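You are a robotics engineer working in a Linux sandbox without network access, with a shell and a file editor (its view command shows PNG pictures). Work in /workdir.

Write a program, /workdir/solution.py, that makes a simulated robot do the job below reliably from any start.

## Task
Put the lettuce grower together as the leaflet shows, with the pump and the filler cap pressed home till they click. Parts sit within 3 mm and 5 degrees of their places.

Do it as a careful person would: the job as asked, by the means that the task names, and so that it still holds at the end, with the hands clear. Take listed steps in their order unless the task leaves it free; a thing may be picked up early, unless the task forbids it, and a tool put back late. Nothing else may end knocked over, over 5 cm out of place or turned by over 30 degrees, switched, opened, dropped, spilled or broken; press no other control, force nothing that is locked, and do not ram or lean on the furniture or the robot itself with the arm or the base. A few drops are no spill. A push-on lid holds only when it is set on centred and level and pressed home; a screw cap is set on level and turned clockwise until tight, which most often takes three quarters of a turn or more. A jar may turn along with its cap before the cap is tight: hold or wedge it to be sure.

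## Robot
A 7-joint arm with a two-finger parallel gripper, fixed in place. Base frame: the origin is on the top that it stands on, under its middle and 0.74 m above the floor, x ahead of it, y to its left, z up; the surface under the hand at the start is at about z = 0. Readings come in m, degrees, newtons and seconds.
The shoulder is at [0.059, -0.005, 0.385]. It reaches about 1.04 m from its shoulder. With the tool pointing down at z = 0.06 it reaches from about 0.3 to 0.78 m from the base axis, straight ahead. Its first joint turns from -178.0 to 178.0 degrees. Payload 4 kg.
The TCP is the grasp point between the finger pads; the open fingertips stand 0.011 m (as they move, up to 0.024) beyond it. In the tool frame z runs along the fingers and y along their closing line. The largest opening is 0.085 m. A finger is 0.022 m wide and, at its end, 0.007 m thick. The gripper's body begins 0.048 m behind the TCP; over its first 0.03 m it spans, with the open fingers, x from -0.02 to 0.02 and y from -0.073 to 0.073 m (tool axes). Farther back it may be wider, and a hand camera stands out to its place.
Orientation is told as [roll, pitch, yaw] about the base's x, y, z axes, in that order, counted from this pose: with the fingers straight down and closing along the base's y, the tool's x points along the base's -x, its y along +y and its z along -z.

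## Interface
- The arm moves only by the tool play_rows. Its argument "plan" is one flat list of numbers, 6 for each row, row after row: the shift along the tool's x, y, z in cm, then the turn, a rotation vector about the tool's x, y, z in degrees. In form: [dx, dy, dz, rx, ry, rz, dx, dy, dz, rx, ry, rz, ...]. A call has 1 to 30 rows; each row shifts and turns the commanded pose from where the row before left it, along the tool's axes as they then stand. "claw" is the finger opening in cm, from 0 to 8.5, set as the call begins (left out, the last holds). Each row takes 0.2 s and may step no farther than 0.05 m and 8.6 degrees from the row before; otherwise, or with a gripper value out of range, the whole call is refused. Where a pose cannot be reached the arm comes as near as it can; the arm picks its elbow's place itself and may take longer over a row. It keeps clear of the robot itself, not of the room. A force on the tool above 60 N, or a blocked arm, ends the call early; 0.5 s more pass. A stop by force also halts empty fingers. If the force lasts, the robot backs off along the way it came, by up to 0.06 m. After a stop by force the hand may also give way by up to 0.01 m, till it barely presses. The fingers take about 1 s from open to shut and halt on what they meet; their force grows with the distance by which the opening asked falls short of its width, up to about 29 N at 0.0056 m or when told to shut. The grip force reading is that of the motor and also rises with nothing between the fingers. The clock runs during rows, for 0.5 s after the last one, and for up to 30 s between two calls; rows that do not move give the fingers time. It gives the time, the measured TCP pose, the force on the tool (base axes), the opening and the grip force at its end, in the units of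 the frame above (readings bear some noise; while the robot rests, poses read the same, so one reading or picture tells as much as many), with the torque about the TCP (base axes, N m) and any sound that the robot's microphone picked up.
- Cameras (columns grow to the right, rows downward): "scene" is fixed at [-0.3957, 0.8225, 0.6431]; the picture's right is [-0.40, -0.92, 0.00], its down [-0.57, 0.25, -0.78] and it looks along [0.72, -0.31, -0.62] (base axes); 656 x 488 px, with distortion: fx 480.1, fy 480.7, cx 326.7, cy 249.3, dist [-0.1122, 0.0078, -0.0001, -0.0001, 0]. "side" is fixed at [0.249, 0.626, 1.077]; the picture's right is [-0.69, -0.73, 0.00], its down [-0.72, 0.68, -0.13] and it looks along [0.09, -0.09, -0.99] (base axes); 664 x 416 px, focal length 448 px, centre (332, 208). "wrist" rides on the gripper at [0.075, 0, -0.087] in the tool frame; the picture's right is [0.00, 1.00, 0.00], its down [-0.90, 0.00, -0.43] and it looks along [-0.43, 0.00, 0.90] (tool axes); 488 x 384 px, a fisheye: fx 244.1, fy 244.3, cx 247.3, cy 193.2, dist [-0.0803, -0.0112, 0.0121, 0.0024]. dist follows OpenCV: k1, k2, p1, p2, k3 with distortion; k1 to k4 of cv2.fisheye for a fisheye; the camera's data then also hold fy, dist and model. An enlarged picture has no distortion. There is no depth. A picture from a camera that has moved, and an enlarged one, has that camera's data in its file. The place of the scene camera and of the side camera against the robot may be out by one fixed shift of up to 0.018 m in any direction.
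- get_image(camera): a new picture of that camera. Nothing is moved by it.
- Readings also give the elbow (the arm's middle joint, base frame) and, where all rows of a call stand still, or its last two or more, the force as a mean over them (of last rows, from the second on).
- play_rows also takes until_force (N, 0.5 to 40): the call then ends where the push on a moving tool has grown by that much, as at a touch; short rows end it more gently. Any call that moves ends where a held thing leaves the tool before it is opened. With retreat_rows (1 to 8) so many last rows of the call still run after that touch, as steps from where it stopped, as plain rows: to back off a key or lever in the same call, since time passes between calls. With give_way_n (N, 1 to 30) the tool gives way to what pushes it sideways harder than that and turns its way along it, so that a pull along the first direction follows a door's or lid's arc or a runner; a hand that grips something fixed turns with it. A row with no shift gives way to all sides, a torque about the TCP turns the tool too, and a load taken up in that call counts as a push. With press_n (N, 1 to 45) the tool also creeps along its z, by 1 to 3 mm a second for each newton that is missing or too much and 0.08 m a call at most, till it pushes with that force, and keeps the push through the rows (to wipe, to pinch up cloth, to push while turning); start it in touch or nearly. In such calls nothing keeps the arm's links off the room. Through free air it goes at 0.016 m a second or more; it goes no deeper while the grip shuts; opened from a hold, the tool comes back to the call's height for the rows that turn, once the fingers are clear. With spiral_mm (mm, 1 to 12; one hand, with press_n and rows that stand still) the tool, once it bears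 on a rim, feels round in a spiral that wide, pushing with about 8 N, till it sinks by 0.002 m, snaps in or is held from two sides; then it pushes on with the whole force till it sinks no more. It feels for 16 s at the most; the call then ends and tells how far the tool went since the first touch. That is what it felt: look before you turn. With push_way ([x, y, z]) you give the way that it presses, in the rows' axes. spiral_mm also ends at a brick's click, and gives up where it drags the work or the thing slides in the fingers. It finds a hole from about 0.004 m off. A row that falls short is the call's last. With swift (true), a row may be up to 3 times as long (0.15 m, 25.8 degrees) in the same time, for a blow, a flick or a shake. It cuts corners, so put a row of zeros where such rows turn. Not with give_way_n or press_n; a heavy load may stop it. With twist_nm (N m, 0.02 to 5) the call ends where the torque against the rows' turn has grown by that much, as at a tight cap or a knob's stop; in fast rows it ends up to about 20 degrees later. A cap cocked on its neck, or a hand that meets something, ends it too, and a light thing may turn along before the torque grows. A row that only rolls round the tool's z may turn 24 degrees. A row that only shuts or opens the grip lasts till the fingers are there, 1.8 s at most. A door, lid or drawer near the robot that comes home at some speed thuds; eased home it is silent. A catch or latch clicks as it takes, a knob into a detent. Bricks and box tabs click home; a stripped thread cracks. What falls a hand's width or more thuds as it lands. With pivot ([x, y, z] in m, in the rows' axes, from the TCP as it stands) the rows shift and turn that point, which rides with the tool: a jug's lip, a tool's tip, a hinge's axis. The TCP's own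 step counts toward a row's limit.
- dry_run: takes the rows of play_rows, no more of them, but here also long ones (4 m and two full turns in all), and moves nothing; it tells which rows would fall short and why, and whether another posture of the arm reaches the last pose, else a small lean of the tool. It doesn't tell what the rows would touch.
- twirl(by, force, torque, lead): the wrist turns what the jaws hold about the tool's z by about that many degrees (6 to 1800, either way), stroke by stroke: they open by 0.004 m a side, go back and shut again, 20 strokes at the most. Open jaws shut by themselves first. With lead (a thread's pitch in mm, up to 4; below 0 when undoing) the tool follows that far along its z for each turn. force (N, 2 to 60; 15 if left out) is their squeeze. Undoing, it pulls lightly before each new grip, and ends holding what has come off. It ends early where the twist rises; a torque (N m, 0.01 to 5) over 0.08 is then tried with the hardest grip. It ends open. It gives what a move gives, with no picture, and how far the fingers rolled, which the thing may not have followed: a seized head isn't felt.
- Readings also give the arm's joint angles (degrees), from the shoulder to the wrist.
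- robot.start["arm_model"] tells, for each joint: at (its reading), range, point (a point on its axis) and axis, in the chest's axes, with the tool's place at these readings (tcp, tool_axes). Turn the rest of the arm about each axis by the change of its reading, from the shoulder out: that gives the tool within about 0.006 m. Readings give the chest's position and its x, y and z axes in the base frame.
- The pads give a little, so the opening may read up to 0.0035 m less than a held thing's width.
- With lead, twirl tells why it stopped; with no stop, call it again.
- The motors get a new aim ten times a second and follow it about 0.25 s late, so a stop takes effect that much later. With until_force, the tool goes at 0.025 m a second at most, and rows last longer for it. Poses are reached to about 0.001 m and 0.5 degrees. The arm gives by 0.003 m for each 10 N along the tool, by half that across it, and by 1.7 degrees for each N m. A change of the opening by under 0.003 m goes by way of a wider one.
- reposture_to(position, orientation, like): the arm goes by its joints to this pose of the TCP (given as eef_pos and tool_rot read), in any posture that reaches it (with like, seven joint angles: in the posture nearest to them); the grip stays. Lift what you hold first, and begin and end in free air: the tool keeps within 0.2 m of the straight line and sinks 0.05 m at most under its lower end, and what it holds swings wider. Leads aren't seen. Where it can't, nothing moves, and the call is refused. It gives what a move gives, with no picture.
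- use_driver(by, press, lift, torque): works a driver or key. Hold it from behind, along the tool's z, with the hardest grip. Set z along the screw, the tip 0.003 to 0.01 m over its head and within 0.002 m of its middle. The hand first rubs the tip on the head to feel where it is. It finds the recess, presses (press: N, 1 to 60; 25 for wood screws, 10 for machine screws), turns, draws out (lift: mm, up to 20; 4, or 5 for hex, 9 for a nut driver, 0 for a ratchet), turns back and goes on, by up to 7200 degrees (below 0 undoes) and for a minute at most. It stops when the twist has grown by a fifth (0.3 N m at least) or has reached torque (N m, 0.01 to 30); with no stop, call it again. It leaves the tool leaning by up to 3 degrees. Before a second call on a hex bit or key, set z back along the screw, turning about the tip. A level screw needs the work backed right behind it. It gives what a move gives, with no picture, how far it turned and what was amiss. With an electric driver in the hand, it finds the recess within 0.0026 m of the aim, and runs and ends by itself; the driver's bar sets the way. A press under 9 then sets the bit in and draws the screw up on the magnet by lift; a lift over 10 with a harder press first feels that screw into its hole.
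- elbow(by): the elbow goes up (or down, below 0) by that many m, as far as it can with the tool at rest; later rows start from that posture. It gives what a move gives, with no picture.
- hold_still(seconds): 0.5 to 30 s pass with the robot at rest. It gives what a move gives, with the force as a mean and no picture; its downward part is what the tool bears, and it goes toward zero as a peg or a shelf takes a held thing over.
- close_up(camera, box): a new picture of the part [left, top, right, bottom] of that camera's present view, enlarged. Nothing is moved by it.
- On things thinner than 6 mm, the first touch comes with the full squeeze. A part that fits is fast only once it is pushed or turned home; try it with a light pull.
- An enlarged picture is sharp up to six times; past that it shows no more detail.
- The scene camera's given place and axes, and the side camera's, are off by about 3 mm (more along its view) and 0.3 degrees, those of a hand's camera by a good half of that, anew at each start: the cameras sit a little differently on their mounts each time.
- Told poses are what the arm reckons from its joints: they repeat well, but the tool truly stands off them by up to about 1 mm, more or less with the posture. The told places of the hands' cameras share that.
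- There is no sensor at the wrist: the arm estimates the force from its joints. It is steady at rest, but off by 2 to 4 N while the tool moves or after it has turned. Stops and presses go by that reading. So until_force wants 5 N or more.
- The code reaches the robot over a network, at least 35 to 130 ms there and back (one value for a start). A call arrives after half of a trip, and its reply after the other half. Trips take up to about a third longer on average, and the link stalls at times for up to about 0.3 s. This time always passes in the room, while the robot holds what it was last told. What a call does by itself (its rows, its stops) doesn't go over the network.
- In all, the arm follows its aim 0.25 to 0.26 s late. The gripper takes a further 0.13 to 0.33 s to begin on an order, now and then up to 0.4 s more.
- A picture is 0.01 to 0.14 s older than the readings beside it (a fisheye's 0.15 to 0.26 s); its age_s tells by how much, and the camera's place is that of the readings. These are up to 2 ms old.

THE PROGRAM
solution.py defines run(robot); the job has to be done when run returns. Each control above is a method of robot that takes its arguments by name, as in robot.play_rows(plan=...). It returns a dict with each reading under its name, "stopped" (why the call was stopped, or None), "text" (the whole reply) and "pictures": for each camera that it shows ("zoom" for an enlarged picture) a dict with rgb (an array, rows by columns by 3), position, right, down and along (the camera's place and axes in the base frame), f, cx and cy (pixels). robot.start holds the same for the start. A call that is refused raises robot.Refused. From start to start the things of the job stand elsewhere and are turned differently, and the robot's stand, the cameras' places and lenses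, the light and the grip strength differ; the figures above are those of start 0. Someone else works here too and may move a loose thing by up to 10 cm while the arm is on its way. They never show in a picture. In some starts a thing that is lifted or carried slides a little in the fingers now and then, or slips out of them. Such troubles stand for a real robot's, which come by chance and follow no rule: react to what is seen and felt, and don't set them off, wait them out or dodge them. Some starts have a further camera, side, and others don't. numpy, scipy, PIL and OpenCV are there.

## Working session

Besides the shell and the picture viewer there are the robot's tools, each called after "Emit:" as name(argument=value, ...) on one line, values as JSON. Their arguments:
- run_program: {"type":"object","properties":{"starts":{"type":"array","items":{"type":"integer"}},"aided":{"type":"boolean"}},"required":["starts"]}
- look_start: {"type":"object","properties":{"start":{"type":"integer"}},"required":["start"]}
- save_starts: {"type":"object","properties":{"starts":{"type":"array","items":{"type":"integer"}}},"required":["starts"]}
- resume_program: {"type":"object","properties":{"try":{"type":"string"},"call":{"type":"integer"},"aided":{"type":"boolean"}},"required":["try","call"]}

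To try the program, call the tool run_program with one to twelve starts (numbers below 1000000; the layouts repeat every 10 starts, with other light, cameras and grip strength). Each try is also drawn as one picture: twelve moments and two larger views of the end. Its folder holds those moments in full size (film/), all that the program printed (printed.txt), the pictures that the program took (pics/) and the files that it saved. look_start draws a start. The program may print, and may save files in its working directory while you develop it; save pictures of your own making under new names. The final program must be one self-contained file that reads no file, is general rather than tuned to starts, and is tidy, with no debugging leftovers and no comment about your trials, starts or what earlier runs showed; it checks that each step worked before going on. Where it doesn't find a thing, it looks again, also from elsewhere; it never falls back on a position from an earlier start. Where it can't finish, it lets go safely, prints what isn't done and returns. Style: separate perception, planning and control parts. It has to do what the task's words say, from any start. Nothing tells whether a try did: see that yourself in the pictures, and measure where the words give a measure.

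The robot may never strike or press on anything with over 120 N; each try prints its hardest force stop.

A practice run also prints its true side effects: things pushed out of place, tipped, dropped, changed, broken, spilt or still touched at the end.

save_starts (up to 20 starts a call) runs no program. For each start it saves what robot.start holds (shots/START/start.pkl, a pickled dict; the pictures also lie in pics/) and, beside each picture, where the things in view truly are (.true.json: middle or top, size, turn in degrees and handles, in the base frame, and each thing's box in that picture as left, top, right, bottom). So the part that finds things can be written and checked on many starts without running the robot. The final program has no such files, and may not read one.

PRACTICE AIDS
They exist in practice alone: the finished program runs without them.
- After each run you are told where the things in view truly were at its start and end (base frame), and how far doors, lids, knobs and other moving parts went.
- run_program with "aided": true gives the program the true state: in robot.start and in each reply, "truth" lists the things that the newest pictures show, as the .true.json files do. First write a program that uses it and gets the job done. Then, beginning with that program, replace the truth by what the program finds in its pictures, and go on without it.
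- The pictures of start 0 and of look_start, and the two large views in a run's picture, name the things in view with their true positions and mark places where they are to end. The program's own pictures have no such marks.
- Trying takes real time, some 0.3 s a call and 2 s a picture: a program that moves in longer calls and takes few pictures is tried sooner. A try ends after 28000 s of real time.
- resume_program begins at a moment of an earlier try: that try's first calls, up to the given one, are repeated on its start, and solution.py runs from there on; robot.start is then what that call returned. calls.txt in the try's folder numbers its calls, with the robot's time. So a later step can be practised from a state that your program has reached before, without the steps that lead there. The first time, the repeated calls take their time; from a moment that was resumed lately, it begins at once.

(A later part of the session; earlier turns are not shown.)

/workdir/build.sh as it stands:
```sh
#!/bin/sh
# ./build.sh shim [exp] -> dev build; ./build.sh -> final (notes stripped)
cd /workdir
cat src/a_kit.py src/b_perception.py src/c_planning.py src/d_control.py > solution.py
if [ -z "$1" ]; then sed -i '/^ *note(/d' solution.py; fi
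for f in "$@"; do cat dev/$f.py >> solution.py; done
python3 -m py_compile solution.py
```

```bash
cd /workdir && sed -n 1,400p src/d_control.py
```

```text
# =============================================================================
# Control
# =============================================================================

class Arm:
    """Moves the arm and the fingers, and keeps the robot's latest readings."""

    def __init__(self, robot):
        self.robot = robot
        self.kinematics = Kinematics(robot.start)
        self.reply = robot.start
        self.aim = self.tool
        self.clicked = False

    @property
    def tool(self):
        turn = Rotation.from_euler("xyz", self.reply["tool_rot"], degrees=True).as_matrix()
        return Pose(turn @ FINGERS_DOWN, 1000 * np.array(self.reply["eef_pos"]))

    @property
    def width(self):
        return 1000 * self.reply["width"]

    @property
    def joints(self):
        return np.array(self.reply["joint angles"])

    def play(self, rows, width=None, **options):
        """Plays rows; tells whether all of them ran."""
        if width is not None:
            options["claw"] = float(np.clip(width, 0, MAX_OPENING)) / 10
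        for first in range(0, len(rows), 30):
            plan = [round(float(value), 5) for row in rows[first:first + 30] for value in row]
            self.reply = self.robot.play_rows(plan=plan, **options)
            self.clicked |= any(word in str(self.reply.get("heard")) for word in ("snap", "click"))
            if self.reply["stopped"]:
                self.aim = self.tool
                return False
        return True

    def rows_to(self, goal, step):
        shift, turn = goal.p - self.aim.p, rotation_vector(self.aim.R.T @ goal.R)
        count = int(np.ceil(max(np.linalg.norm(shift) / step, np.linalg.norm(turn) / 8.4) - 1e-3))
        rows = [[*(shift @ self.aim.R @ rotation(turn * i / count) / (10 * count)), *(turn / count)]
                for i in range(count)]
        self.aim = goal
        return rows

    def follow(self, legs, step=45.0, **options):
        """Passes through the poses of each leg, with a short rest after each leg."""
        rows = []
        for leg in legs:
            moves = [row for pose in leg for row in self.rows_to(pose, step)]
            rows += moves + [[0] * 6] * bool(moves)
        return self.play(rows + [[0] * 6], **options)

    def settle(self, goal):
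        """Brings the tool to a near pose as exactly as it can."""
        for _ in range(3):
            self.aim = self.tool
            distance, angle = self.aim.apart(goal)
            if distance < 0.35 and angle < 0.25:
                break
            if not self.follow([[goal]], step=20):
                return False
        return True

    def feel_to(self, goal, force, step=2.0):
        """Creeps to a pose; tells whether it got there without meeting anything."""
        return self.play(self.rows_to(goal, step) + [[0] * 6], until_force=force)

    def feel_round(self):
        """Feels in a spiral for the hole whose rim the held part stands on."""
        self.play([[0] * 6] * 3, press_n=9, spiral_mm=4, push_way=(-self.aim.R[2]).tolist())
        self.aim = self.tool

    def rest(self):
        self.play([[0] * 6])

    def set_fingers(self, width):
        self.play([[0] * 6], width)

    def reposture(self, goal, joints):
        """Goes to a pose by the joints; tells whether the robot found a way."""
        angles = Rotation.from_matrix(goal.R @ FINGERS_DOWN).as_euler("xyz", degrees=True)
        try:
            self.reply = self.robot.reposture_to(position=(goal.p / 1000).tolist(),
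                                                 orientation=angles.tolist(), like=joints.tolist())
        except self.robot.Refused:
            return False
        self.rest()
        self.aim = self.tool
        return True


class Eye:
    """Takes pictures with the wrist camera."""

    def __init__(self, arm):
        self.arm = arm
        self.mount = np.zeros(6)

    def view_of(self, picture):
        return View(picture, self.arm.tool, self.arm.width, self.mount)

    def look(self):
        return self.view_of(self.arm.robot.get_image(camera="wrist")["pictures"]["wrist"])

    def zoom(self, view, points):
        """An enlarged picture of the points and what lies round them."""
        pixels, size = view.project(points), np.array(view.rgb.shape[1::-1])
        half = np.clip(0.6 * np.ptp(pixels, axis=0).max() + 8, 40, 150)
        centre = np.clip((pixels.min(0) + pixels.max(0)) / 2, half, size - half)
        box = [int(value) for value in (*(centre - half), *(centre + half))]
        return self.view_of(self.arm.robot.close_up(camera="wrist", box=box)["pictures"]["zoom"])


class Pilot:
    """Takes the hand, and what it holds, safely from place to place."""

    def __init__(self, arm, world):
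        self.arm, self.world = arm, world

    def body(self):
        if self.world.held:
            return laden_hand(self.world.held.kind, self.world.in_hand, self.arm.width)
        return hand_boxes(self.arm.width)

    def has_lost_hold(self):
        return bool(self.world.held) and self.arm.width < 4

    def check_hold(self):
        if self.has_lost_hold():
            raise Mishap(f"the {self.world.held.kind.name} has left the fingers")

    def follow(self, legs, **options):
        arrived = self.arm.follow(legs, step=30 if self.world.held else 45, **options)
        self.check_hold()
        if not arrived or self.arm.tool.apart(legs[-1][-1])[0] > 12:
            self.arm.aim = self.arm.tool
            raise Mishap(f"the arm stopped short: {self.arm.reply['stopped']}")

    def lift_to(self, z):
        self.follow([[self.arm.tool.at_height(z)]])

    def rise(self):
        arm = self.arm
        if arm.aim.p[2] < CRUISE_HEIGHT - 5:
            self.follow(plan_rise(arm.kinematics, arm.joints, arm.aim, self.body(),
                                  self.world.obstacles()))

    def fly_to(self, goal, joints, splits=2):
        """Goes by the joints, high over everything, to a pose at cruising height or above."""
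        arm = self.arm
        self.rise()
        if not arm.reposture(goal, joints):
            halfway = (arm.joints + joints) / 2
            stop = arm.kinematics.forward(halfway)[0]
            stop = stop.at_height(max(stop.p[2], CRUISE_HEIGHT))
            if not splits:
                raise Mishap("the arm finds no way to change its posture")
            self.fly_to(stop, halfway, splits - 1)
            self.fly_to(goal, joints, splits - 1)
        self.check_hold()

    def plan_trip(self, goal):
        arm = self.arm
        return next(trips(arm.kinematics, arm.joints, arm.aim, goal, self.body(),
                          self.world.obstacles()), None)

    def take(self, trip, **options):
        """Makes a trip; the part of its last descent that is among the things goes by feel."""
        if trip.station:
            self.fly_to(trip.station, trip.station_joints)
        *legs, (goal,) = trip.legs
        depth = min(CROSSING_HEIGHT - self.body().at(goal).lowest(), legs[-1][-1].p[2] - goal.p[2])
        if depth < 8:
            return self.follow(trip.legs, **options)
        self.follow([*legs, [goal.moved(depth * UP)]], **options)
        if not self.arm.feel_to(goal, force=12, step=5):
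            self.lift_to(goal.p[2] + depth + 20)
            raise Blocked("something is in the way")
        self.arm.rest()

    def travel(self, goal):
        trip = self.plan_trip(goal)
        if trip is None:
            raise Mishap("there is no clear path")
        self.take(trip)


class Scout:
    """Takes the camera about and keeps what is known of the world up to date."""

    def __init__(self, arm, pilot, world):
        self.arm, self.pilot, self.world = arm, pilot, world
        self.eye = Eye(arm)

    def look_at(self, target, turns, height=CRUISE_HEIGHT):
        """A picture of a spot from the first of the hand's turns at which it can get near."""
        for pull, turn in itertools.product((0, 60, 120, 200), turns):
            goal = viewpoint(target, azimuth(target) + turn, height)
            reach = np.clip(radius(goal.p), 250 + pull, 700 - pull)
            trip = self.pilot.plan_trip(Pose(goal.R, polar(azimuth(goal.p), reach, height)))
            if trip:
                self.pilot.take(trip)
                break
        view = self.eye.look()
        view.blockers += self.world.load(view.tool)
        return view

    def look_round(self, kind, pose):
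        """Close pictures of a part from two sides."""
        middle = pose.apply(kind.middle)
        clearance = max(85, 0.9 * kind.size[0], 0.6 * kind.size[2])
        height = max(190, pose.apply(kind.points)[:, 2].max() + clearance)
        return [self.look_at(middle, turns, height) for turns in ((-60, -90, -30), (-180, -150, -210))]

    def tour(self, spots, height=CRUISE_HEIGHT):
        """Pictures of spots from high up."""
        return [self.look_at(spot, (-150, -90), height) for spot in sorted(spots, key=azimuth)]

    def find_tank(self):
        """Looks about, farther and farther from where the hand is, till the tank shows."""
        ahead = azimuth(self.arm.tool.p)
        angles = sorted(range(-120, 121, 40), key=lambda angle: abs(wrap(angle - ahead)))
        for angle in (None, *angles):
            view = self.eye.look() if angle is None else self.look_at(polar(angle, 480, 0), (-90, 0), 430)
            found = search(TANK, [view], Area(Pose(p=view.camera.p), 520, 520))
            if found and found[0].good(0.45):
                self.world.tank = self.world.first_tank = found[0].pose
                return
        raise Mishap("the tank is nowhere to be seen")

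    def calibrate(self):
        """Learns how the camera sits on the hand by seeing the tank from several sides."""
        centre = self.world.tank.apply(TANK.size[2] * UP)
        views = [self.look_at(centre, [turn], 215) for turn in (-290, -210, -130, -50)]
        rough = locate(TANK, self.world.tank, views)
        sighting = fit(TANK.outlines, rough.pose, views, reaches=(6, 4, 2.5, 1.5, 1.5),
                       mount_play=MOUNT_PLAY)
        note("calibrate", sighting, views, TANK.outlines)
        if not sighting.good(0.5):
            raise Mishap("the tank does not show clearly")
        self.eye.mount += sighting.mount
        self.world.tank = self.world.first_tank = sighting.pose

    def recognise(self, views):
        """Lists the parts that stand on the board."""
        world = self.world
        world.parts = []
        for kind in (DECK, HOOD, CAP, PUMP, BASKET, POD, DOME, POST):
            found = [sighting for sighting in search(kind, views, world.board(margin=40), others=STAND)
                     if plausible(kind, sighting, views, world.obstacles(), 0.25)]
            for sighting in found[:KIT[kind]]:
                note("survey " + kind.name, sighting, views, kind.outlines)
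                world.parts.append(Part(kind, sighting.pose))

    def survey(self):
        """Finds the tank and the parts, roughly at first and again once the camera is known."""
        self.find_tank()
        views = self.tour(self.world.on_board(BOARD_SIGHTS))
        self.recognise(views)
        self.calibrate()
        self.recognise(views)
        self.world.surveyed = True

    def close_looks(self, part):
        """A picture from here; for the standing post also one from the side and two of its top."""
        views = [self.eye.look()]
        if part.kind is POST and POST.stands(part.pose):
            here, top = self.arm.aim, part.pose.apply(circle(18, POST.size[2]))
            side = here.R[:, 1] * -np.sign(here.R[:2, 1] @ (here.p - SHOULDER)[:2])
            views.append(self.eye.zoom(views[0], top))
            self.pilot.follow([[here.moved(85 * side)]])
            views.append(self.eye.look())
            views.append(self.eye.zoom(views[2], top))
            self.pilot.follow([[here]])
        return views

    def refind(self, part):
        """Updates a loose part's pose from close by; tells how far it was off."""
        kind, others, views = part.kind, self.world.solids(part), self.close_looks(part)
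        if is_hidden(kind, part.pose, views[0], others):
            return 0.0
        sighting = locate(kind, part.pose, views, others=others)
        note("refind " + kind.name, sighting, views, kind.outlines_at(part.pose))
        if not plausible(kind, sighting, views, NO_BOXES, 0.38):
            area = Area(Pose(p=part.pose.p), 160, 160)
            found = [s for s in search(kind, views, area, others=others)
                     if plausible(kind, s, views, others, 0.6) and part.pose.tilt < 1]
            if not found:
                raise Mishap(f"the {kind.name} is not where it was")
            sighting = min(found, key=lambda s: s.pose.apart(part.pose)[0])
            note("moved " + kind.name, sighting, views, kind.outlines)
        before, part.pose = part.pose, sighting.pose
        return kind.shift(before, part.pose)

    def between_fingers(self, part):
        """Whether the part is still where the fingers are about to close."""
        kind, views, others = part.kind, [self.eye.look()], self.world.solids(part)
        if is_hidden(kind, part.pose, views[0], others):
            return True
        if kind is POST:
            sighting = fit(POST.outlines, part.pose, views, play=(0, 1, 0, 0, 0, 0))
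            note("between post", sighting, views, POST.outlines)
            return sighting.good(0.5)
        sighting = locate(kind, part.pose, views, others=others)
        note("between " + kind.name, sighting, views, kind.outlines_at(part.pose))
        if not sighting.good(0.38) or kind.shift(sighting.pose, part.pose) > 3.5:
            return False
        if views[0].tool.tilt > 150:
            part.pose = sighting.pose
        return True

    def refind_tank(self, views=(), least=0.0):
        """Updates the tank's pose from its rim or, once that is covered, from the deck.

        A poor view is trusted only with a shift of more than least; a blocked one changes nothing.
        """
        world = self.world
        deck = next(iter(world.fitted(DECK)), None)
        kind, pose = (DECK, deck.pose) if deck else (TANK, world.tank)
        others = NO_BOXES
        for part in world.fitted():
            if part is not deck:
                others += part.kind.solid.at(part.pose)
        if views:
            others += world.load(views[0].tool)
        outlines = DECK.outlines if deck else TANK.outlines[:3]
        sighting = fit(outlines, pose, views, play=(2, 2, 0, 0, 0, 1), others=others)
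        note("base " + kind.name, sighting, views, outlines, others)
        if views and sighting.seen < 0.15:
            return
        if not sighting.good(0.45):
            beside = pose.apply((0, -130 if world.held else 0, kind.size[2]))
            views = [self.look_at(beside, turns) for turns in ((-60, -90), (-150, -180))]
            found = [locate(kind, pose, views), *search(kind, views, Area(pose, 260, 200), pose.p[2])]
            sighting = max((s for s in found if s.pose.apart(pose)[1] < 90), key=lambda s: s.support)
            note("moved base " + kind.name, sighting, views, outlines)
            if not sighting.good(0.3):
                raise Mishap("the tank is not where it was")
        elif kind.shift(sighting.pose, pose) < least:
            return
        world.move_tank(sighting.pose @ pose.inverse() @ world.tank)

    def refind_socket(self, view):
        """Corrects the tank's pose by the post's socket, since the deck has play on the tank."""
        world = self.world
        rim = world.tank.apply(SOCKET.points)
        zoom = self.eye.zoom(view, rim)
        sighting = fit([SOCKET], world.tank, [zoom], (3, 3, 0, 0, 0, 0), Pose(p=rim.mean(0)),
                       world.load(view.tool), reaches=(2.5, 1.5, 1, 1))
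        note("socket tank", sighting, [zoom], [SOCKET], world.load(view.tool), was=world.tank)
        if sighting.good(0.5):
            world.move_tank(sighting.pose)

    def check_in_hand(self, view):
        """Updates the held part's pose in the fingers."""
        kind = self.world.held.kind
        pose = view.tool @ self.world.in_hand
        rough = locate_in_hand(kind, pose, [view], wide=True)
        note("rough " + kind.name, rough, [view], kind.outlines, was=pose)
        if kind in (DECK, HOOD):
            views = [view]
        elif kind is POST:
            views = [self.eye.zoom(view, rough.pose.apply(oblong(25, 25, 1, 0))), view]
        else:
            views = [self.eye.zoom(view, rough.pose.apply(kind.outlines[-1].points))]
        pads = Pose.level(*view.tool.p, view.tool.yaw)
        firm = fit(kind.outlines, pose, views, play=(3 * (kind is POST), 1, 0, 0.3, 0, 0.3), frame=pads)
        note("firm " + kind.name, firm, views, kind.outlines, was=pose)
        slid = max((locate_in_hand(kind, start, views, wide=False) for start in (pose, rough.pose)),
                   key=lambda sighting: sighting.weight)
        note("held " + kind.name, slid, views, kind.outlines, was=pose)
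        sighting = slid if kind in (DECK, HOOD) or slid.support > firm.support + 0.12 else firm
        if sighting.support > 0.4:
            self.world.in_hand = view.tool.inverse() @ sighting.pose

    def check_seat(self, part, step, from_here=False):
        """Whether a part sits in its seat; if not, it counts as loose where it shows, or as lost."""
        kind, world = part.kind, self.world
        part.pose, part.step = world.seat_of(step), None
        if from_here:
            views = self.close_looks(part)
        else:
            views = self.look_round(kind, part.pose)
            if kind is not DECK:
                self.refind_tank(views)
        seat = as_it_settles(kind, world.seat_of(step))
        others = world.solids(part) if kind is POST else NO_BOXES
        sighting = locate_in_seat(kind, seat, views, others)
        note("verify " + kind.name, sighting, views, kind.outlines, others, was=seat)
        if not from_here:
            free = locate_freely(kind, seat, views, others)
            note("free " + kind.name, free, views, kind.outlines, others, was=seat)
            sighting = free if free.support > sighting.support + 0.1 else sighting
        shows = (sighting.support > 0.42 and (from_here or sighting.firmness > 0.21)
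                 and colour_share(kind, sighting.pose, views) > 0.3)
```

```bash
cd /workdir && sed -n 400,800p src/d_control.py
```

```text
                 and colour_share(kind, sighting.pose, views) > 0.3)
        if kind is DECK and kind.shift(seat, sighting.pose) < 12:     # it may have nudged the tank
            seat = Pose.level(*sighting.pose.p[:2], seat.p[2], sighting.pose.yaw)
        if shows and is_seated(kind, seat, sighting.pose):
            if kind is DECK:
                world.move_tank(seat @ step.seat.inverse())
            part.pose, part.step = sighting.pose if kind is POST else seat, step
        elif from_here:
            return self.check_seat(part, step)
        elif shows:
            part.pose = sighting.pose
        else:
            world.lose(part)
        return part.step is step

    def examine(self, kind, patch, pose):
        """Looks closely for a part near a pose; gives a sighting that bears it out, or None."""
        views, solids = self.look_round(kind, pose), self.world.solids()
        sighting = locate_post(pose, views, solids) if kind is POST else identify(kind, patch, views, solids)
        note("found " + kind.name, sighting, views, kind.outlines_at(sighting.pose), solids)
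        if not plausible(kind, sighting, views, NO_BOXES, 0.4) or self.world.knows(kind, sighting.pose):
            return None
        if kind.mouth and not kind.has_heading(sighting.pose):
            zoom = self.eye.zoom(views[-1], sighting.pose.apply(kind.points))
            sighting.pose = way_up(kind, sighting.pose, zoom)
        return sighting

    def take_stock(self, views):
        """Sees whether the small parts near where one was lost have been pushed or knocked over."""
        world = self.world
        for part in [part for part in world.parts if not part.step and not part.kind.period]:
            if any(np.linalg.norm(part.pose.p - spot) < 130 for spot in world.trail):
                sighting = locate(part.kind, part.pose, views, span=14, others=world.solids(part))
                note("stock " + part.kind.name, sighting, views, part.kind.outlines_at(part.pose))
                if sighting.good(0.45):
                    part.pose = sighting.pose
                elif sighting.seen > 0.4:
                    world.parts.remove(part)

    def hunt_post(self):
        """Looks for the post, from higher than it can stand, till pictures from all sides agree."""
        world, views = self.world, []
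        for spots in ([*world.trail, *world.on_board(BOARD_SIGHTS)], world.on_board(TABLE_SIGHTS)):
            views += self.tour(spots, CRUISE_HEIGHT + 45)
            for guess in find_post(views, world.floors(), world.obstacles())[:2]:
                note("guess post", guess, views, POST.outlines)
                nearer = self.look_round(POST, guess.pose)
                sighting = locate_post(guess.pose, nearer + views, world.obstacles())
                note("found post", sighting, nearer + views, POST.outlines)
                if sighting.good(0.6):
                    return world.parts.append(Part(POST, sighting.pose))

    def hunt(self, kind):
        """Looks for a missing part, however it lies: where it was lost, then farther and farther."""
        world, tried = self.world, []
        if kind is POST:
            return self.hunt_post()
        for spots in filter(len, (world.trail, world.on_board(BOARD_SIGHTS), world.on_board(TABLE_SIGHTS))):
            views, sightings = self.tour(spots), []
            if spots is world.trail:
                self.take_stock(views)
            guesses = [(patch, guess) for patch, guess
                       in fallen_patches(kind, views, world.floors(), world.solids(), world.trail)
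                       if all(patch.apart(other)[0] > 20 for other in tried)
                       and not world.knows(kind, guess.pose)]
            for patch, guess in guesses[:3]:
                if all(sighting.support < 0.65 for sighting in sightings):
                    note("guess " + kind.name, guess, views, kind.outlines_at(guess.pose))
                    tried.append(patch)
                    sightings += filter(None, [self.examine(kind, patch, guess.pose)])
            if sightings:
                best = max(sightings, key=lambda sighting: sighting.support)
                return world.parts.append(Part(kind, best.pose))

    def confirm(self, part):
        """Sees how a part that was set down has come to rest."""
        kind, pose = part.kind, part.pose
        self.world.lose(part)
        patch = Pose.level(*pose.apply(kind.middle)[:2], kind.lowest(pose), pose.yaw)
        sighting = self.examine(kind, patch, pose)
        if sighting is None:
            raise Mishap(f"the {kind.name} has not stayed where it was set down")
        part.pose = sighting.pose
        self.world.parts.append(part)


class Job:
    """Puts the grower together, part by part, checking each step."""

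    def __init__(self, robot):
        self.arm, self.world = Arm(robot), World()
        self.pilot = Pilot(self.arm, self.world)
        self.scout = Scout(self.arm, self.pilot, self.world)

    # ---- taking and leaving parts ---------------------------------------------

    def plan(self, part, seat, world):
        """Plans how to take a part; of the fallen post, either end may become the top."""
        arm = self.arm
        for _ in range(2):
            plan = plan_fetch(arm.kinematics, world, part, seat, arm.joints, arm.aim, arm.width)
            if plan or part.kind is not POST or POST.stands(part.pose):
                return plan
            part.pose = POST.flipped(part.pose)

    def reach_for(self, part, seat):
        """Brings the open fingers round a part, looking again on the way in case it has moved."""
        arm, doubted = self.arm, False
        for _ in range(5):
            plan = self.plan(part, seat, self.world)
            if plan is None:
                return None
            handling, trip = plan
            self.pilot.take(trip, width=handling.grip.opening)
            hover = arm.aim
            shift = self.scout.refind(part)
            if shift < 15:
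                goal = part.pose @ handling.grip.pose
                arm.settle(goal.at_height(hover.p[2]))
                if not arm.feel_to(goal, force=9, step=5) and arm.tool.p[2] < goal.p[2] + 4:
                    arm.follow([[arm.tool.moved(1.5 * UP)]])
                arm.rest()
                if arm.tool.p[2] < goal.p[2] + 6 and (doubted and shift < 2
                                                      or self.scout.between_fingers(part)):
                    return handling
                note("descent", arm.reply["stopped"])
                self.pilot.lift_to(hover.p[2])
            doubted = shift < 15
        raise Mishap(f"the fingers cannot get round the {part.kind.name}")

    def take_hold(self, part, grip):
        arm, world = self.arm, self.world
        arm.set_fingers(0)
        if not -10 < arm.width - grip.width < 2.2:
            arm.set_fingers(grip.opening)
            self.pilot.lift_to(arm.tool.p[2] + hover_height(part.kind))
            raise Mishap(f"the fingers have not closed on the {part.kind.name}")
        world.held, world.in_hand = part, in_fingers(arm.tool.inverse() @ part.pose, grip)
        if part.kind is POST and POST.stands(part.pose):
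            self.draw_out()

    def draw_out(self):
        """Eases the post up out of its holder, turning the hand a little where it binds."""
        arm, start = self.arm, self.arm.aim
        for turn in (0, 0, 2, -2, 4, -4, 6, -6):
            turned = start.nudged(self.world.held.pose, (0, 0, 0, 0, 0, turn))
            arm.follow([[turned.at_height(arm.tool.p[2])]], step=2)
            arm.feel_to(turned.moved((POST.entry + 5) * UP), force=7, step=4)
            self.pilot.check_hold()
            note("draw", f"{turn} {arm.tool.p[2] - start.p[2]:.1f} {arm.reply['contact_force']}")
            if arm.tool.p[2] > start.p[2] + POST.entry - 3:
                return
        raise Mishap("the post sticks in its holder")

    def let_go(self, pose):
        part, self.world.held = self.world.held, None
        part.pose = pose
        self.arm.set_fingers(self.arm.width + RELEASE)
        self.pilot.follow([[self.arm.aim.moved(hover_height(part.kind) * UP)]])

    def set_down(self, pose):
        """Lowers the held part till it touches down at about this pose, and lets it go."""
        arm, kind = self.arm, self.world.held.kind
        goal = pose @ self.world.in_hand.inverse()
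        self.pilot.travel(goal.moved(aiming_height(kind) * UP))
        if arm.feel_to(goal.moved(8 * UP), force=7, step=4):
            arm.feel_to(goal.moved(-10 * UP), force=6, step=1.5)
        self.pilot.check_hold()
        note("set down", f"{arm.tool.p[2] - goal.p[2]:.1f} {arm.reply['contact_force']}")
        self.let_go(pose)

    def clear_way(self, part, seat):
        """Stands a loose neighbour that hems in a part or its seat somewhere else."""
        others = self.world.in_the_way(part, seat)
        for other in others if self.plan(part, seat, self.world.without(others)) else ():
            handling = self.reach_for(other, None)
            if handling:
                self.take_hold(other, handling.grip)
                return self.set_down(handling.rest)
        raise Mishap(f"no grip on the {part.kind.name} is free and within reach")

    def fetch(self, part, step):
        """Takes a part so that it can be fitted, first standing it up or freeing it if need be."""
        seat = self.world.seat_of(step)
        for _ in range(5):
            handling = self.reach_for(part, seat)
            if handling is None:
                self.clear_way(part, seat)
                continue
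            self.take_hold(part, handling.grip)
            if handling.fits:
                return handling
            self.set_down(handling.rest)
            self.scout.confirm(part)
        raise Mishap(f"the {part.kind.name} cannot be taken the right way up")

    # ---- fitting parts ----------------------------------------------------------

    def line_up(self, step, yaw):
        """Brings the held part over its seat; gives the tool's pose at which it will be home."""
        kind, world, lift = step.kind, self.world, aiming_height(step.kind) * UP

        def home():
            return seated_tool(kind, world.seat_of(step), world.in_hand.inverse(), yaw)

        for _ in range(4):
            if kind is DECK:
                self.pilot.travel(home().moved(lift + world.tank.R @ (0, -125, 0)))
                self.scout.refind_tank([self.scout.eye.look()], least=5)
            self.pilot.travel(home().moved(lift))
            view = self.scout.eye.look()
            self.scout.check_in_hand(view)
            if kind is not DECK:
                self.scout.refind_tank([view], least=0 if world.fitted(DECK) else 3.5)
            if kind is POST:
                self.scout.refind_socket(view)
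            distance, angle = self.arm.aim.apart(home().moved(lift))
            if distance < 8 and angle < 3:
                return home()
        raise Mishap(f"the {kind.name} cannot be lined up")

    def lower_into(self, kind, goal, search):
        """Lowers the held part to its seat, feeling for it if asked; tells how proud it stands."""
        arm = self.arm
        arm.settle(goal.moved((kind.entry + 12) * UP))
        self.pilot.check_hold()
        arm.feel_to(goal.moved(-6 * UP), force=13 if kind.clicks else 7)
        if search and abs(arm.tool.p[2] - goal.p[2] - kind.entry) < 5:
            self.pilot.check_hold()
            arm.feel_round()
            note("spiral", arm.reply["text"][-300:])
            arm.feel_to(arm.tool.at_height(goal.p[2] - 6), force=7)
        self.pilot.check_hold()
        return arm.tool.p[2] - goal.p[2]

    def insert(self, step, yaw):
        """Lines the held part up and lowers it till it is home.

        A spiral would turn the long post in the fingers, so it is aimed anew instead:
        the touch on the rim tells how high it is held, and later tries are a little aside.
        """
        kind, arm, world = step.kind, self.arm, self.world
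        for attempt, aside in enumerate((0, 0, 2, -2, 4, -4)):
            try:
                goal = self.line_up(step, yaw)
            except Blocked:
                self.scout.refind_tank()
                continue
            if kind is POST:
                goal = goal.moved(aside * world.tank.R[:, 0])
            proud = self.lower_into(kind, goal, search=attempt and kind is not POST)
            note("insert", f"proud {proud:.1f} F {arm.reply['contact_force']} click {arm.clicked}")
            if -4.5 < proud < (25 if kind is POST else 3.5) or kind.clicks and arm.clicked:
                return
            if kind is POST and proud > kind.entry - 8:
                world.in_hand = world.in_hand @ Pose(p=(kind.entry - 1 - proud) * UP)
            self.pilot.lift_to(goal.p[2] + aiming_height(kind))
        raise Mishap(f"the {kind.name} does not go into its place")

    def straighten_post(self, step):
        """Shifts the held hood along the tank till the post under it, which has play, is upright."""
        along = self.world.tank.R[:, 0]
        offset = ((self.world.tank @ step.seat).p - (self.arm.tool @ self.world.in_hand).p) @ along
        self.arm.follow([[self.arm.aim.moved(np.clip(offset, -3, 3) * along)]], step=1)

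    def press_home(self, part, seat, force):
        """Presses on a part's top with the shut fingers."""
        arm = self.arm
        top = seat.apply(part.kind.points[:, 2].max() * UP)
        goal = Pose(hand_axes(self.world.tank.yaw + 180), top + fingertip(10) * UP)
        arm.set_fingers(0)
        self.pilot.travel(goal.moved(35 * UP))
        arm.feel_to(goal.moved(-(3 + 0.4 * force) * UP), force=force)
        note("press", f"{arm.tool.p[2] - goal.p[2]:.1f} {arm.reply['contact_force']} {arm.clicked}")
        self.pilot.lift_to(goal.p[2] + 60)
        arm.set_fingers(60)

    def finish_seating(self, part, step):
        """Presses a part that has not clicked, or the post where it stands proud."""
        seat = self.world.seat_of(step)
        if part.step and part.kind.clicks and not self.arm.clicked:
            for force in (25, 40):
                if not self.arm.clicked:
                    self.press_home(part, seat, force)
            self.scout.check_seat(part, step)
        elif part.kind is POST and part in self.world.loose(POST) and part.pose.tilt < 4:
            self.press_home(part, part.pose, 15)
            self.scout.check_seat(part, step)
        part.clicked = self.arm.clicked

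    def do_step(self, step):
        kind, world = step.kind, self.world
        if world.missing(kind):
            self.scout.hunt(kind)
        if not world.loose(kind):
            raise Mishap(f"no loose {kind.name} is to be seen")
        part = world.next_part(kind)
        self.arm.clicked = False
        if kind is DECK:
            self.scout.refind_tank(self.scout.look_round(TANK, world.tank))
        try:
            handling = self.fetch(part, step)
        except Mishap:
            if not world.held and part in world.parts:
                world.lose(part)
            raise
        self.insert(step, handling.place.yaw)
        if kind is HOOD:
            self.straighten_post(step)
        self.let_go(world.seat_of(step))
        self.scout.check_seat(part, step, from_here=True)
        self.finish_seating(part, step)
        if not part.step:
            raise Mishap(f"the {kind.name} does not sit in its place")

    # ---- the job as a whole -----------------------------------------------------

    def after_slip(self):
        """Sees where a part that has left the fingers is, and whether it has knocked a dome off."""
        world, part, spot = self.world, self.world.held, self.arm.tool.p
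        step = world.open_steps()[0]
        world.held = None
        world.lose(part, spot)
        self.arm.set_fingers(5)
        self.pilot.lift_to(spot[2] + 40)
        self.pilot.rise()
        self.arm.set_fingers(MAX_OPENING)
        if part.kind is step.kind and np.linalg.norm((world.seat_of(step).p - spot)[:2]) < 60:
            found = Part(part.kind, part.pose)
            world.parts.append(found)
            self.scout.check_seat(found, step)
            self.finish_seating(found, step)
        if world.missing(part.kind):
            self.scout.hunt(part.kind)
        for dome in () if world.missing(POST) else world.fitted(DOME):
            self.scout.check_seat(dome, dome.step)

    def empty_hand(self):
        """Sets down whatever a step that went wrong has left in the fingers."""
        arm, world = self.arm, self.world
        arm.rest()
        if self.pilot.has_lost_hold():
            return self.after_slip()
        grip, lift = world.in_hand.inverse(), aiming_height(world.held.kind) * UP
        places = (pose for pose in parking_places(world, arm.aim, arm.width)
                  if self.pilot.plan_trip((pose @ grip).moved(lift)))
        self.set_down(next(places, world.held.pose))

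    def advance(self):
        """Does what is next."""
        if self.world.held:
            self.empty_hand()
        elif not self.world.surveyed:
            self.scout.survey()
        else:
            self.do_step(self.world.open_steps()[0])

    def withdraw(self):
        """Leaves anything still held on what is under it, and takes the hand clear."""
        arm = self.arm
        try:
            if self.world.held:
                arm.feel_to(arm.aim.at_height(0), force=6, step=4)
                self.let_go(arm.tool @ self.world.in_hand)
            self.pilot.rise()
        except (Mishap, arm.robot.Refused) as mishap:
            print("The hand is not clear:", mishap)

    def report(self):
        steps = self.world.open_steps()
        if steps:
            print("Not fitted:", ", ".join(step.kind.name for step in steps))
        for part in self.world.fitted():
            if part.kind.clicks and not part.clicked:
                print(f"The {part.kind.name} is in its place, but no click was heard.")
        if not steps:
            print("The grower is put together.")

    def run(self):
        failures = {}
        while self.world.open_steps() and max(failures.values(), default=0) < 7:
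            step = self.world.open_steps()[0]
            try:
                self.advance()
            except Exception as mishap:     # a refused call or a degenerate fit is a setback too
                note("mishap", str(mishap))
                print(f"Setback with the {step.kind.name}: {mishap}")
                failures[step] = failures.get(step, 0) + 1
                self.arm.aim = self.arm.tool
        self.withdraw()
        self.report()


def run(robot):
    Job(robot).run()
```

```bash
cd /workdir && rm -rf src_v4 && cp -r src src_v4 && ./build.sh && wc -l solution.py && grep -n "note(\|open(\|pickle\|truth\|TODO\|start [0-9]\|trial" solution.py; awk 'length>110{print FILENAME": "FNR": "length}' solution.py; python3 -m pyflakes solution.py 2>&1 | head; python3 - <<'E'
import ast,re
src=open('/workdir/solution.py').read()
t=ast.parse(src)
names=set()
for n in ast.walk(t):
    if isinstance(n,(ast.FunctionDef,ast.ClassDef)): names.add(n.name)
for n in t.body:
    if isinstance(n,ast.Assign):
        for x in n.targets:
            for y in ast.walk(x):
                if isinstance(y,ast.Name): names.add(y.id)
for n in sorted(names):
    if len(re.findall(r'\b'+n+r'\b',src))<2: print('unused',n)
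E
cp solution.py final_v2.py
```

```text
2365 solution.py
605:    """The contrast across the outlines, from 0 to 1, for each trial twist of a pose."""
python3.13: No module named pyflakes
unused __add__
unused __matmul__
unused __post_init__
```

```bash
cd /workdir && sed -i 's/for each trial twist of a pose/for each candidate twist of a pose/' src/b_perception.py && ./build.sh && cp solution.py final_v2.py && grep -n -i "trial\|earlier\|practice\|debug" solution.py
```

```text
(no output)
```

Emit:
run_program(starts=[80,81,82,83,84,85])

```text
start 80: the program ran to its end; ended at 569 s after 350 calls; force stops 0; side effects: none; picture: runs/052_start80/film.png
truly, at the start (base frame, m): grow deck middle [0.088, 0.448, 0.027], turned -90.0 degrees; net basket middle [0.522, 0.353, 0.04], turned -180.0 degrees; seed pod middle [0.517, 0.443, 0.043], turned -180.0 degrees; clear dome middle [0.402, 0.553, 0.031], turned -180.0 degrees; net basket middle [0.602, 0.353, 0.04], turned -180.0 degrees; seed pod middle [0.597, 0.443, 0.043], turned -180.0 degrees; clear dome middle [0.487, 0.553, 0.031], turned -180.0 degrees; net basket middle [0.682, 0.353, 0.04], turned -180.0 degrees; seed pod middle [0.677, 0.443, 0.043], turned -180.0 degrees; clear dome middle [0.572, 0.553, 0.031], turned -180.0 degrees; lamp post middle [0.687, 0.553, 0.122], turned -180.0 degrees; lamp hood middle [-0.062, 0.453, 0.024], turned -90.0 degrees; water pump middle [0.217, 0.548, 0.036], turned -180.0 degrees; filler cap middle [0.297, 0.548, 0.02], turned -180.0 degrees; grower leaflet middle [0.371, 0.114, 0.133], turned -169.0 degrees; grower tank middle [0.322, 0.395, 0.051], turned -180.0 degrees
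truly, at the end (base frame, m): grow deck middle [0.322, 0.409, 0.097], turned -180.0 degrees; net basket middle [0.281, 0.408, 0.082], turned 180.0 degrees; seed pod middle [0.281, 0.408, 0.089], turned -180.0 degrees; clear dome middle [0.281, 0.408, 0.116], turned 180.0 degrees; net basket middle [0.35, 0.409, 0.082], turned -180.0 degrees; seed pod middle [0.348, 0.409, 0.089], turned -179.0 degrees; clear dome middle [0.35, 0.409, 0.116], turned -180.0 degrees; net basket middle [0.42, 0.409, 0.082], turned -179.0 degrees; seed pod middle [0.419, 0.409, 0.089], turned 180.0 degrees; clear dome middle [0.421, 0.409, 0.116], turned -179.0 degrees; lamp post middle [0.322, 0.334, 0.142], turned -180.0 degrees; lamp hood middle [0.322, 0.379, 0.243], turned -180.0 degrees; water pump middle [0.224, 0.408, 0.044], turned 176.0 degrees; filler cap middle [0.217, 0.409, 0.102], turned -180.0 degrees; grower tank middle [0.322, 0.395, 0.051], turned -180.0 degrees; grower board middle [0.312, 0.453, 0.019], turned -180.0 degrees
Setback with the pump: the pump has left the fingers
The grower is put together.

start 81: the program ran to its end; ended at 547 s after 340 calls; force stops 0; side effects: none; picture: runs/052_start81/film.png
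truly, at the start (base frame, m): grow deck middle [0.138, 0.298, 0.027], turned -90.0 degrees; net basket middle [0.572, 0.203, 0.04], turned -180.0 degrees; seed pod middle [0.567, 0.293, 0.043], turned -180.0 degrees; clear dome middle [0.452, 0.403, 0.031], turned -180.0 degrees; net basket middle [0.652, 0.203, 0.04], turned -180.0 degrees; seed pod middle [0.647, 0.293, 0.043], turned -180.0 degrees; clear dome middle [0.537, 0.403, 0.031], turned -180.0 degrees; net basket middle [0.732, 0.203, 0.04], turned -180.0 degrees; seed pod middle [0.727, 0.293, 0.043], turned -180.0 degrees; clear dome middle [0.622, 0.403, 0.031], turned -180.0 degrees; lamp post middle [0.737, 0.403, 0.122], turned -180.0 degrees; lamp hood middle [-0.012, 0.303, 0.024], turned -90.0 degrees; water pump middle [0.267, 0.398, 0.036], turned -180.0 degrees; filler cap middle [0.347, 0.398, 0.02], turned -180.0 degrees
truly, at the end (base frame, m): grow deck middle [0.372, 0.258, 0.097], turned -180.0 degrees; net basket middle [0.329, 0.257, 0.082], turned -179.0 degrees; seed pod middle [0.33, 0.257, 0.089], turned -180.0 degrees; clear dome middle [0.329, 0.257, 0.116], turned -179.0 degrees; net basket middle [0.401, 0.257, 0.082], turned -179.0 degrees; seed pod middle [0.401, 0.258, 0.089], turned -179.0 degrees; clear dome middle [0.401, 0.257, 0.116], turned -179.0 degrees; net basket middle [0.47, 0.258, 0.082], turned -179.0 degrees; seed pod middle [0.469, 0.257, 0.089], turned -180.0 degrees; clear dome middle [0.47, 0.258, 0.116], turned -179.0 degrees; lamp post middle [0.372, 0.184, 0.142], turned -180.0 degrees; lamp hood middle [0.372, 0.229, 0.242], turned -180.0 degrees; water pump middle [0.274, 0.257, 0.044], turned -179.0 degrees; filler cap middle [0.267, 0.257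, 0.102], turned -180.0 degrees; grower tank middle [0.372, 0.244, 0.051], turned -180.0 degrees; grower board middle [0.362, 0.303, 0.019], turned -180.0 degrees
The grower is put together.

start 82: the program ran to its end; ended at 620 s after 354 calls; force stops 0; side effects: none; picture: runs/052_start82/film.png
truly, at the start (base frame, m): grow deck middle [0.088, 0.448, 0.027], turned -90.0 degrees; net basket middle [0.522, 0.353, 0.04], turned -180.0 degrees; seed pod middle [0.517, 0.443, 0.043], turned -180.0 degrees; clear dome middle [0.402, 0.553, 0.031], turned -180.0 degrees; net basket middle [0.602, 0.353, 0.04], turned -180.0 degrees; seed pod middle [0.597, 0.443, 0.043], turned -180.0 degrees; clear dome middle [0.487, 0.553, 0.031], turned -180.0 degrees; net basket middle [0.682, 0.353, 0.04], turned -180.0 degrees; seed pod middle [0.677, 0.443, 0.043], turned -180.0 degrees; clear dome middle [0.572, 0.553, 0.031], turned -180.0 degrees; lamp post middle [0.687, 0.553, 0.122], turned -180.0 degrees; lamp hood middle [-0.062, 0.453, 0.024], turned -90.0 degrees; water pump middle [0.217, 0.548, 0.036], turned -180.0 degrees; filler cap middle [0.297, 0.548, 0.02], turned -180.0 degrees; grower leaflet middle [0.386, 0.108, 0.133], turned 167.0 degrees; grower tank middle [0.322, 0.395, 0.051], turned -180.0 degrees
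truly, at the end (base frame, m): grow deck middle [0.322, 0.409, 0.097], turned 180.0 degrees; net basket middle [0.28, 0.409, 0.082], turned -170.0 degrees; seed pod middle [0.279, 0.41, 0.089], turned -179.0 degrees; clear dome middle [0.28, 0.409, 0.116], turned -180.0 degrees; net basket middle [0.351, 0.409, 0.082], turned 161.0 degrees; seed pod middle [0.35, 0.41, 0.089], turned 180.0 degrees; clear dome middle [0.351, 0.409, 0.116], turned 180.0 degrees; net basket middle [0.421, 0.409, 0.082], turned -172.0 degrees; seed pod middle [0.42, 0.41, 0.089], turned 180.0 degrees; clear dome middle [0.421, 0.409, 0.116], turned -179.0 degrees; lamp post middle [0.322, 0.335, 0.142], turned 180.0 degrees; lamp hood middle [0.322, 0.38, 0.242], turned 180.0 degrees; water pump middle [0.224, 0.408, 0.044], turned 180.0 degrees; filler cap middle [0.217, 0.409, 0.102], turned -180.0 degrees; grower tank middle [0.322, 0.395, 0.051], turned 180.0 degrees; grower board middle [0.312, 0.453, 0.019], turned -180.0 degrees
Setback with the basket: the basket has left the fingers
The grower is put together.

start 83: the program ran to its end; ended at 535 s after 326 calls; force stops 0; side effects: none; picture: runs/052_start83/film.png
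truly, at the start (base frame, m): grow deck middle [0.138, 0.298, 0.027], turned -90.0 degrees; net basket middle [0.572, 0.203, 0.04], turned -180.0 degrees; seed pod middle [0.567, 0.293, 0.043], turned -180.0 degrees; clear dome middle [0.452, 0.403, 0.031], turned -180.0 degrees; net basket middle [0.652, 0.203, 0.04], turned -180.0 degrees; seed pod middle [0.647, 0.293, 0.043], turned -180.0 degrees; clear dome middle [0.537, 0.403, 0.031], turned -180.0 degrees; net basket middle [0.732, 0.203, 0.04], turned -180.0 degrees; seed pod middle [0.727, 0.293, 0.043], turned -180.0 degrees; clear dome middle [0.622, 0.403, 0.031], turned -180.0 degrees; lamp post middle [0.737, 0.403, 0.122], turned -180.0 degrees; lamp hood middle [-0.011, 0.303, 0.024], turned -90.0 degrees; water pump middle [0.267, 0.398, 0.036], turned -180.0 degrees; filler cap middle [0.347, 0.398, 0.02], turned -180.0 degrees; grower board middle [0.362, 0.303, 0.019], turned -180.0 degrees; grower tank middle [0.372, 0.245, 0.051], turned -180.0 degrees
truly, at the end (base frame, m): grow deck middle [0.372, 0.257, 0.097], turned -180.0 degrees; net basket middle [0.331, 0.257, 0.082], turned 180.0 degrees; seed pod middle [0.331, 0.257, 0.089], turned -179.0 degrees; clear dome middle [0.331, 0.257, 0.116], turned -179.0 degrees; net basket middle [0.4, 0.257, 0.082], turned 180.0 degrees; seed pod middle [0.399, 0.258, 0.089], turned 180.0 degrees; clear dome middle [0.401, 0.257, 0.116], turned -180.0 degrees; net basket middle [0.47, 0.257, 0.082], turned -179.0 degrees; seed pod middle [0.47, 0.257, 0.089], turned -179.0 degrees; clear dome middle [0.47, 0.258, 0.116], turned 180.0 degrees; lamp post middle [0.372, 0.184, 0.142], turned -180.0 degrees; lamp hood middle [0.372, 0.229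, 0.242], turned -180.0 degrees; water pump middle [0.274, 0.257, 0.044], turned -180.0 degrees; filler cap middle [0.267, 0.257, 0.102], turned -179.0 degrees; grower tank middle [0.372, 0.245, 0.051], turned -180.0 degrees; grower board middle [0.362, 0.303, 0.019], turned -180.0 degrees
The grower is put together.

start 84: the program ran to its end; ended at 539 s after 320 calls; force stops 0; side effects: none; picture: runs/052_start84/film.png
truly, at the start (base frame, m): grow deck middle [0.138, 0.298, 0.027], turned -90.0 degrees; net basket middle [0.572, 0.203, 0.04], turned -180.0 degrees; seed pod middle [0.567, 0.293, 0.043], turned -180.0 degrees; clear dome middle [0.452, 0.403, 0.031], turned -180.0 degrees; net basket middle [0.652, 0.203, 0.04], turned -180.0 degrees; seed pod middle [0.647, 0.293, 0.043], turned -180.0 degrees; clear dome middle [0.537, 0.403, 0.031], turned -180.0 degrees; net basket middle [0.732, 0.203, 0.04], turned -180.0 degrees; seed pod middle [0.727, 0.293, 0.043], turned -180.0 degrees; clear dome middle [0.622, 0.403, 0.031], turned -180.0 degrees; lamp post middle [0.737, 0.403, 0.122], turned -180.0 degrees; lamp hood middle [-0.012, 0.303, 0.024], turned -90.0 degrees; water pump middle [0.267, 0.398, 0.036], turned -180.0 degrees; filler cap middle [0.347, 0.398, 0.02], turned -180.0 degrees; grower leaflet middle [0.444, -0.053, 0.133], turned -174.0 degrees; grower tank middle [0.372, 0.245, 0.051], turned -180.0 degrees
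truly, at the end (base frame, m): grow deck middle [0.371, 0.258, 0.097], turned -180.0 degrees; net basket middle [0.329, 0.258, 0.082], turned 180.0 degrees; seed pod middle [0.329, 0.259, 0.089], turned 180.0 degrees; clear dome middle [0.329, 0.258, 0.116], turned 180.0 degrees; net basket middle [0.399, 0.258, 0.082], turned -180.0 degrees; seed pod middle [0.398, 0.258, 0.089], turned -179.0 degrees; clear dome middle [0.399, 0.258, 0.116], turned -179.0 degrees; net basket middle [0.469, 0.258, 0.082], turned -180.0 degrees; seed pod middle [0.467, 0.258, 0.089], turned 180.0 degrees; clear dome middle [0.469, 0.258, 0.116], turned 180.0 degrees; lamp post middle [0.372, 0.184, 0.142], turned -180.0 degrees; lamp hood middle [0.371, 0.229, 0.242], turned -180.0 degrees; water pump middle [0.274, 0.258, 0.044], turned -180.0 degrees; filler cap middle [0.266, 0.258, 0.102], turned -180.0 degrees; grower tank middle [0.372, 0.245, 0.051], turned -180.0 degrees; grower board middle [0.362, 0.303, 0.019], turned -180.0 degrees
The grower is put together.

start 85: the program ran to its end; ended at 535 s after 319 calls; force stops 0; side effects: none; picture: runs/052_start85/film.png
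truly, at the start (base frame, m): grow deck middle [0.138, 0.298, 0.027], turned -90.0 degrees; net basket middle [0.572, 0.203, 0.04], turned -180.0 degrees; seed pod middle [0.567, 0.293, 0.043], turned -180.0 degrees; clear dome middle [0.452, 0.403, 0.031], turned -180.0 degrees; net basket middle [0.652, 0.203, 0.04], turned -180.0 degrees; seed pod middle [0.647, 0.293, 0.043], turned -180.0 degrees; clear dome middle [0.537, 0.403, 0.031], turned -180.0 degrees; net basket middle [0.732, 0.203, 0.04], turned -180.0 degrees; seed pod middle [0.727, 0.293, 0.043], turned -180.0 degrees; clear dome middle [0.622, 0.403, 0.031], turned -180.0 degrees; lamp post middle [0.737, 0.403, 0.122], turned -180.0 degrees; lamp hood middle [-0.012, 0.303, 0.024], turned -90.0 degrees; water pump middle [0.267, 0.398, 0.036], turned -180.0 degrees; filler cap middle [0.347, 0.398, 0.02], turned -180.0 degrees
truly, at the end (base frame, m): grow deck middle [0.372, 0.258, 0.097], turned 180.0 degrees; net basket middle [0.329, 0.258, 0.082], turned 180.0 degrees; seed pod middle [0.329, 0.258, 0.089], turned -180.0 degrees; clear dome middle [0.33, 0.258, 0.116], turned -180.0 degrees; net basket middle [0.401, 0.258, 0.082], turned 180.0 degrees; seed pod middle [0.401, 0.258, 0.089], turned 168.0 degrees; clear dome middle [0.401, 0.258, 0.116], turned 180.0 degrees; net basket middle [0.471, 0.258, 0.082], turned -179.0 degrees; seed pod middle [0.472, 0.258, 0.089], turned 180.0 degrees; clear dome middle [0.472, 0.258, 0.116], turned -173.0 degrees; lamp post middle [0.372, 0.184, 0.142], turned -180.0 degrees; lamp hood middle [0.372, 0.229, 0.242], turned -180.0 degrees; water pump middle [0.274, 0.258, 0.044], turned -179.0 degrees; filler cap middle [0.267, 0.258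, 0.102], turned -180.0 degrees; grower tank middle [0.372, 0.245, 0.051], turned -180.0 degrees; grower board middle [0.362, 0.303, 0.019], turned -180.0 degrees
The grower is put together.
```

View /workdir/runs/052_start82/film.png

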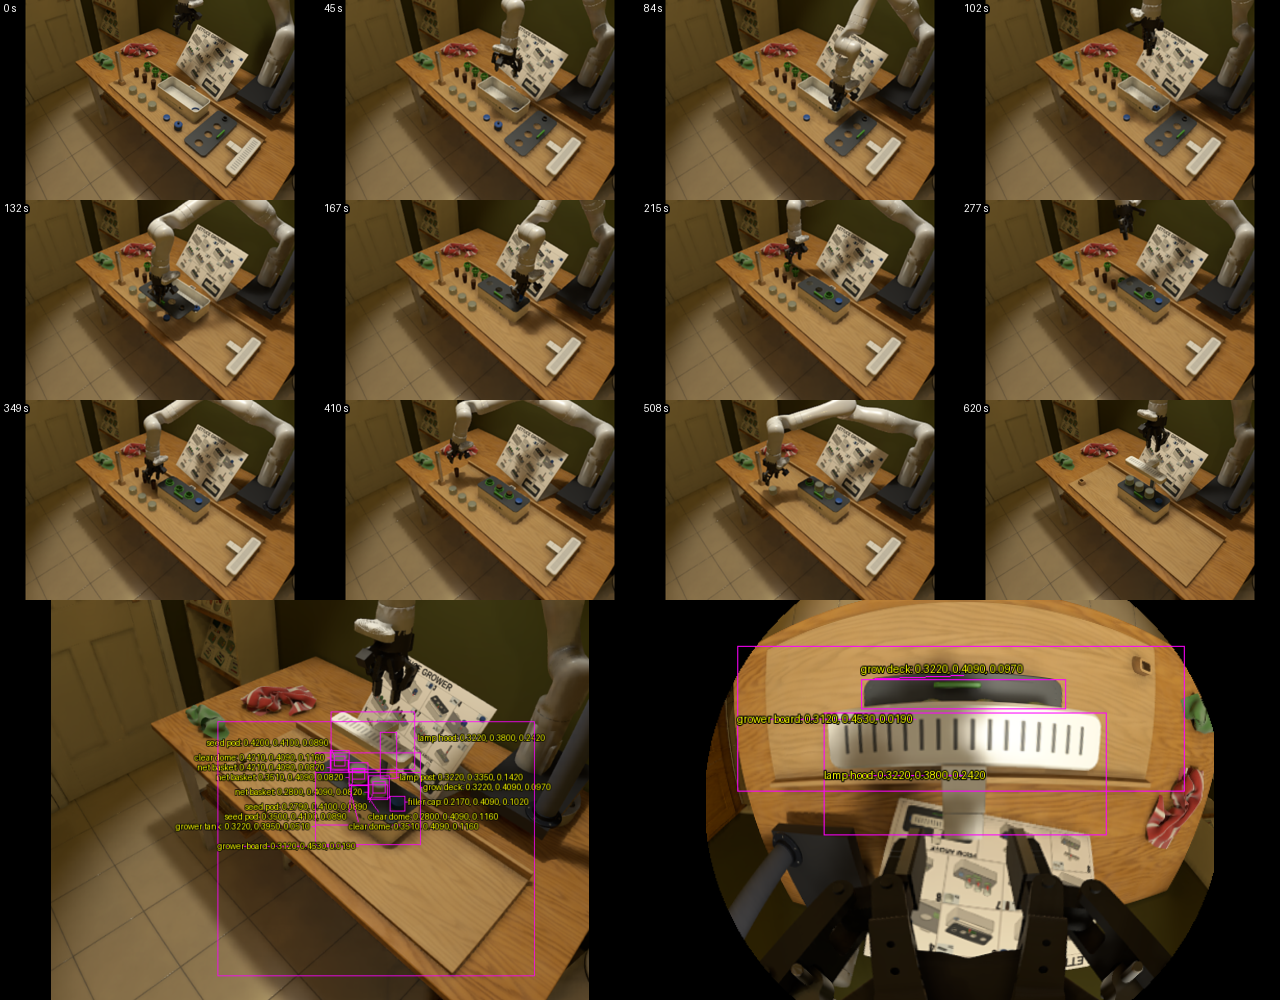

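```bash
cd /workdir; for s in 80 81 82 83 84 85; do echo == $s; cat runs/052_start$s/printed.txt; done; ls runs/052_start82; head -5 runs/052_start82/calls.txt
```

```text
== 80
Setback with the pump: the pump has left the fingers
The grower is put together.
== 81
The grower is put together.
== 82
Setback with the basket: the basket has left the fingers
The grower is put together.
== 83
The grower is put together.
== 84
The grower is put together.
== 85
The grower is put together.
calls.txt
film
film.png
pics
printed.txt
solution.py
1 0.1 s get_image
2 8.1 s play_rows
3 9.1 s play_rows
4 9.3 s get_image
5 11.8 s play_rows
```

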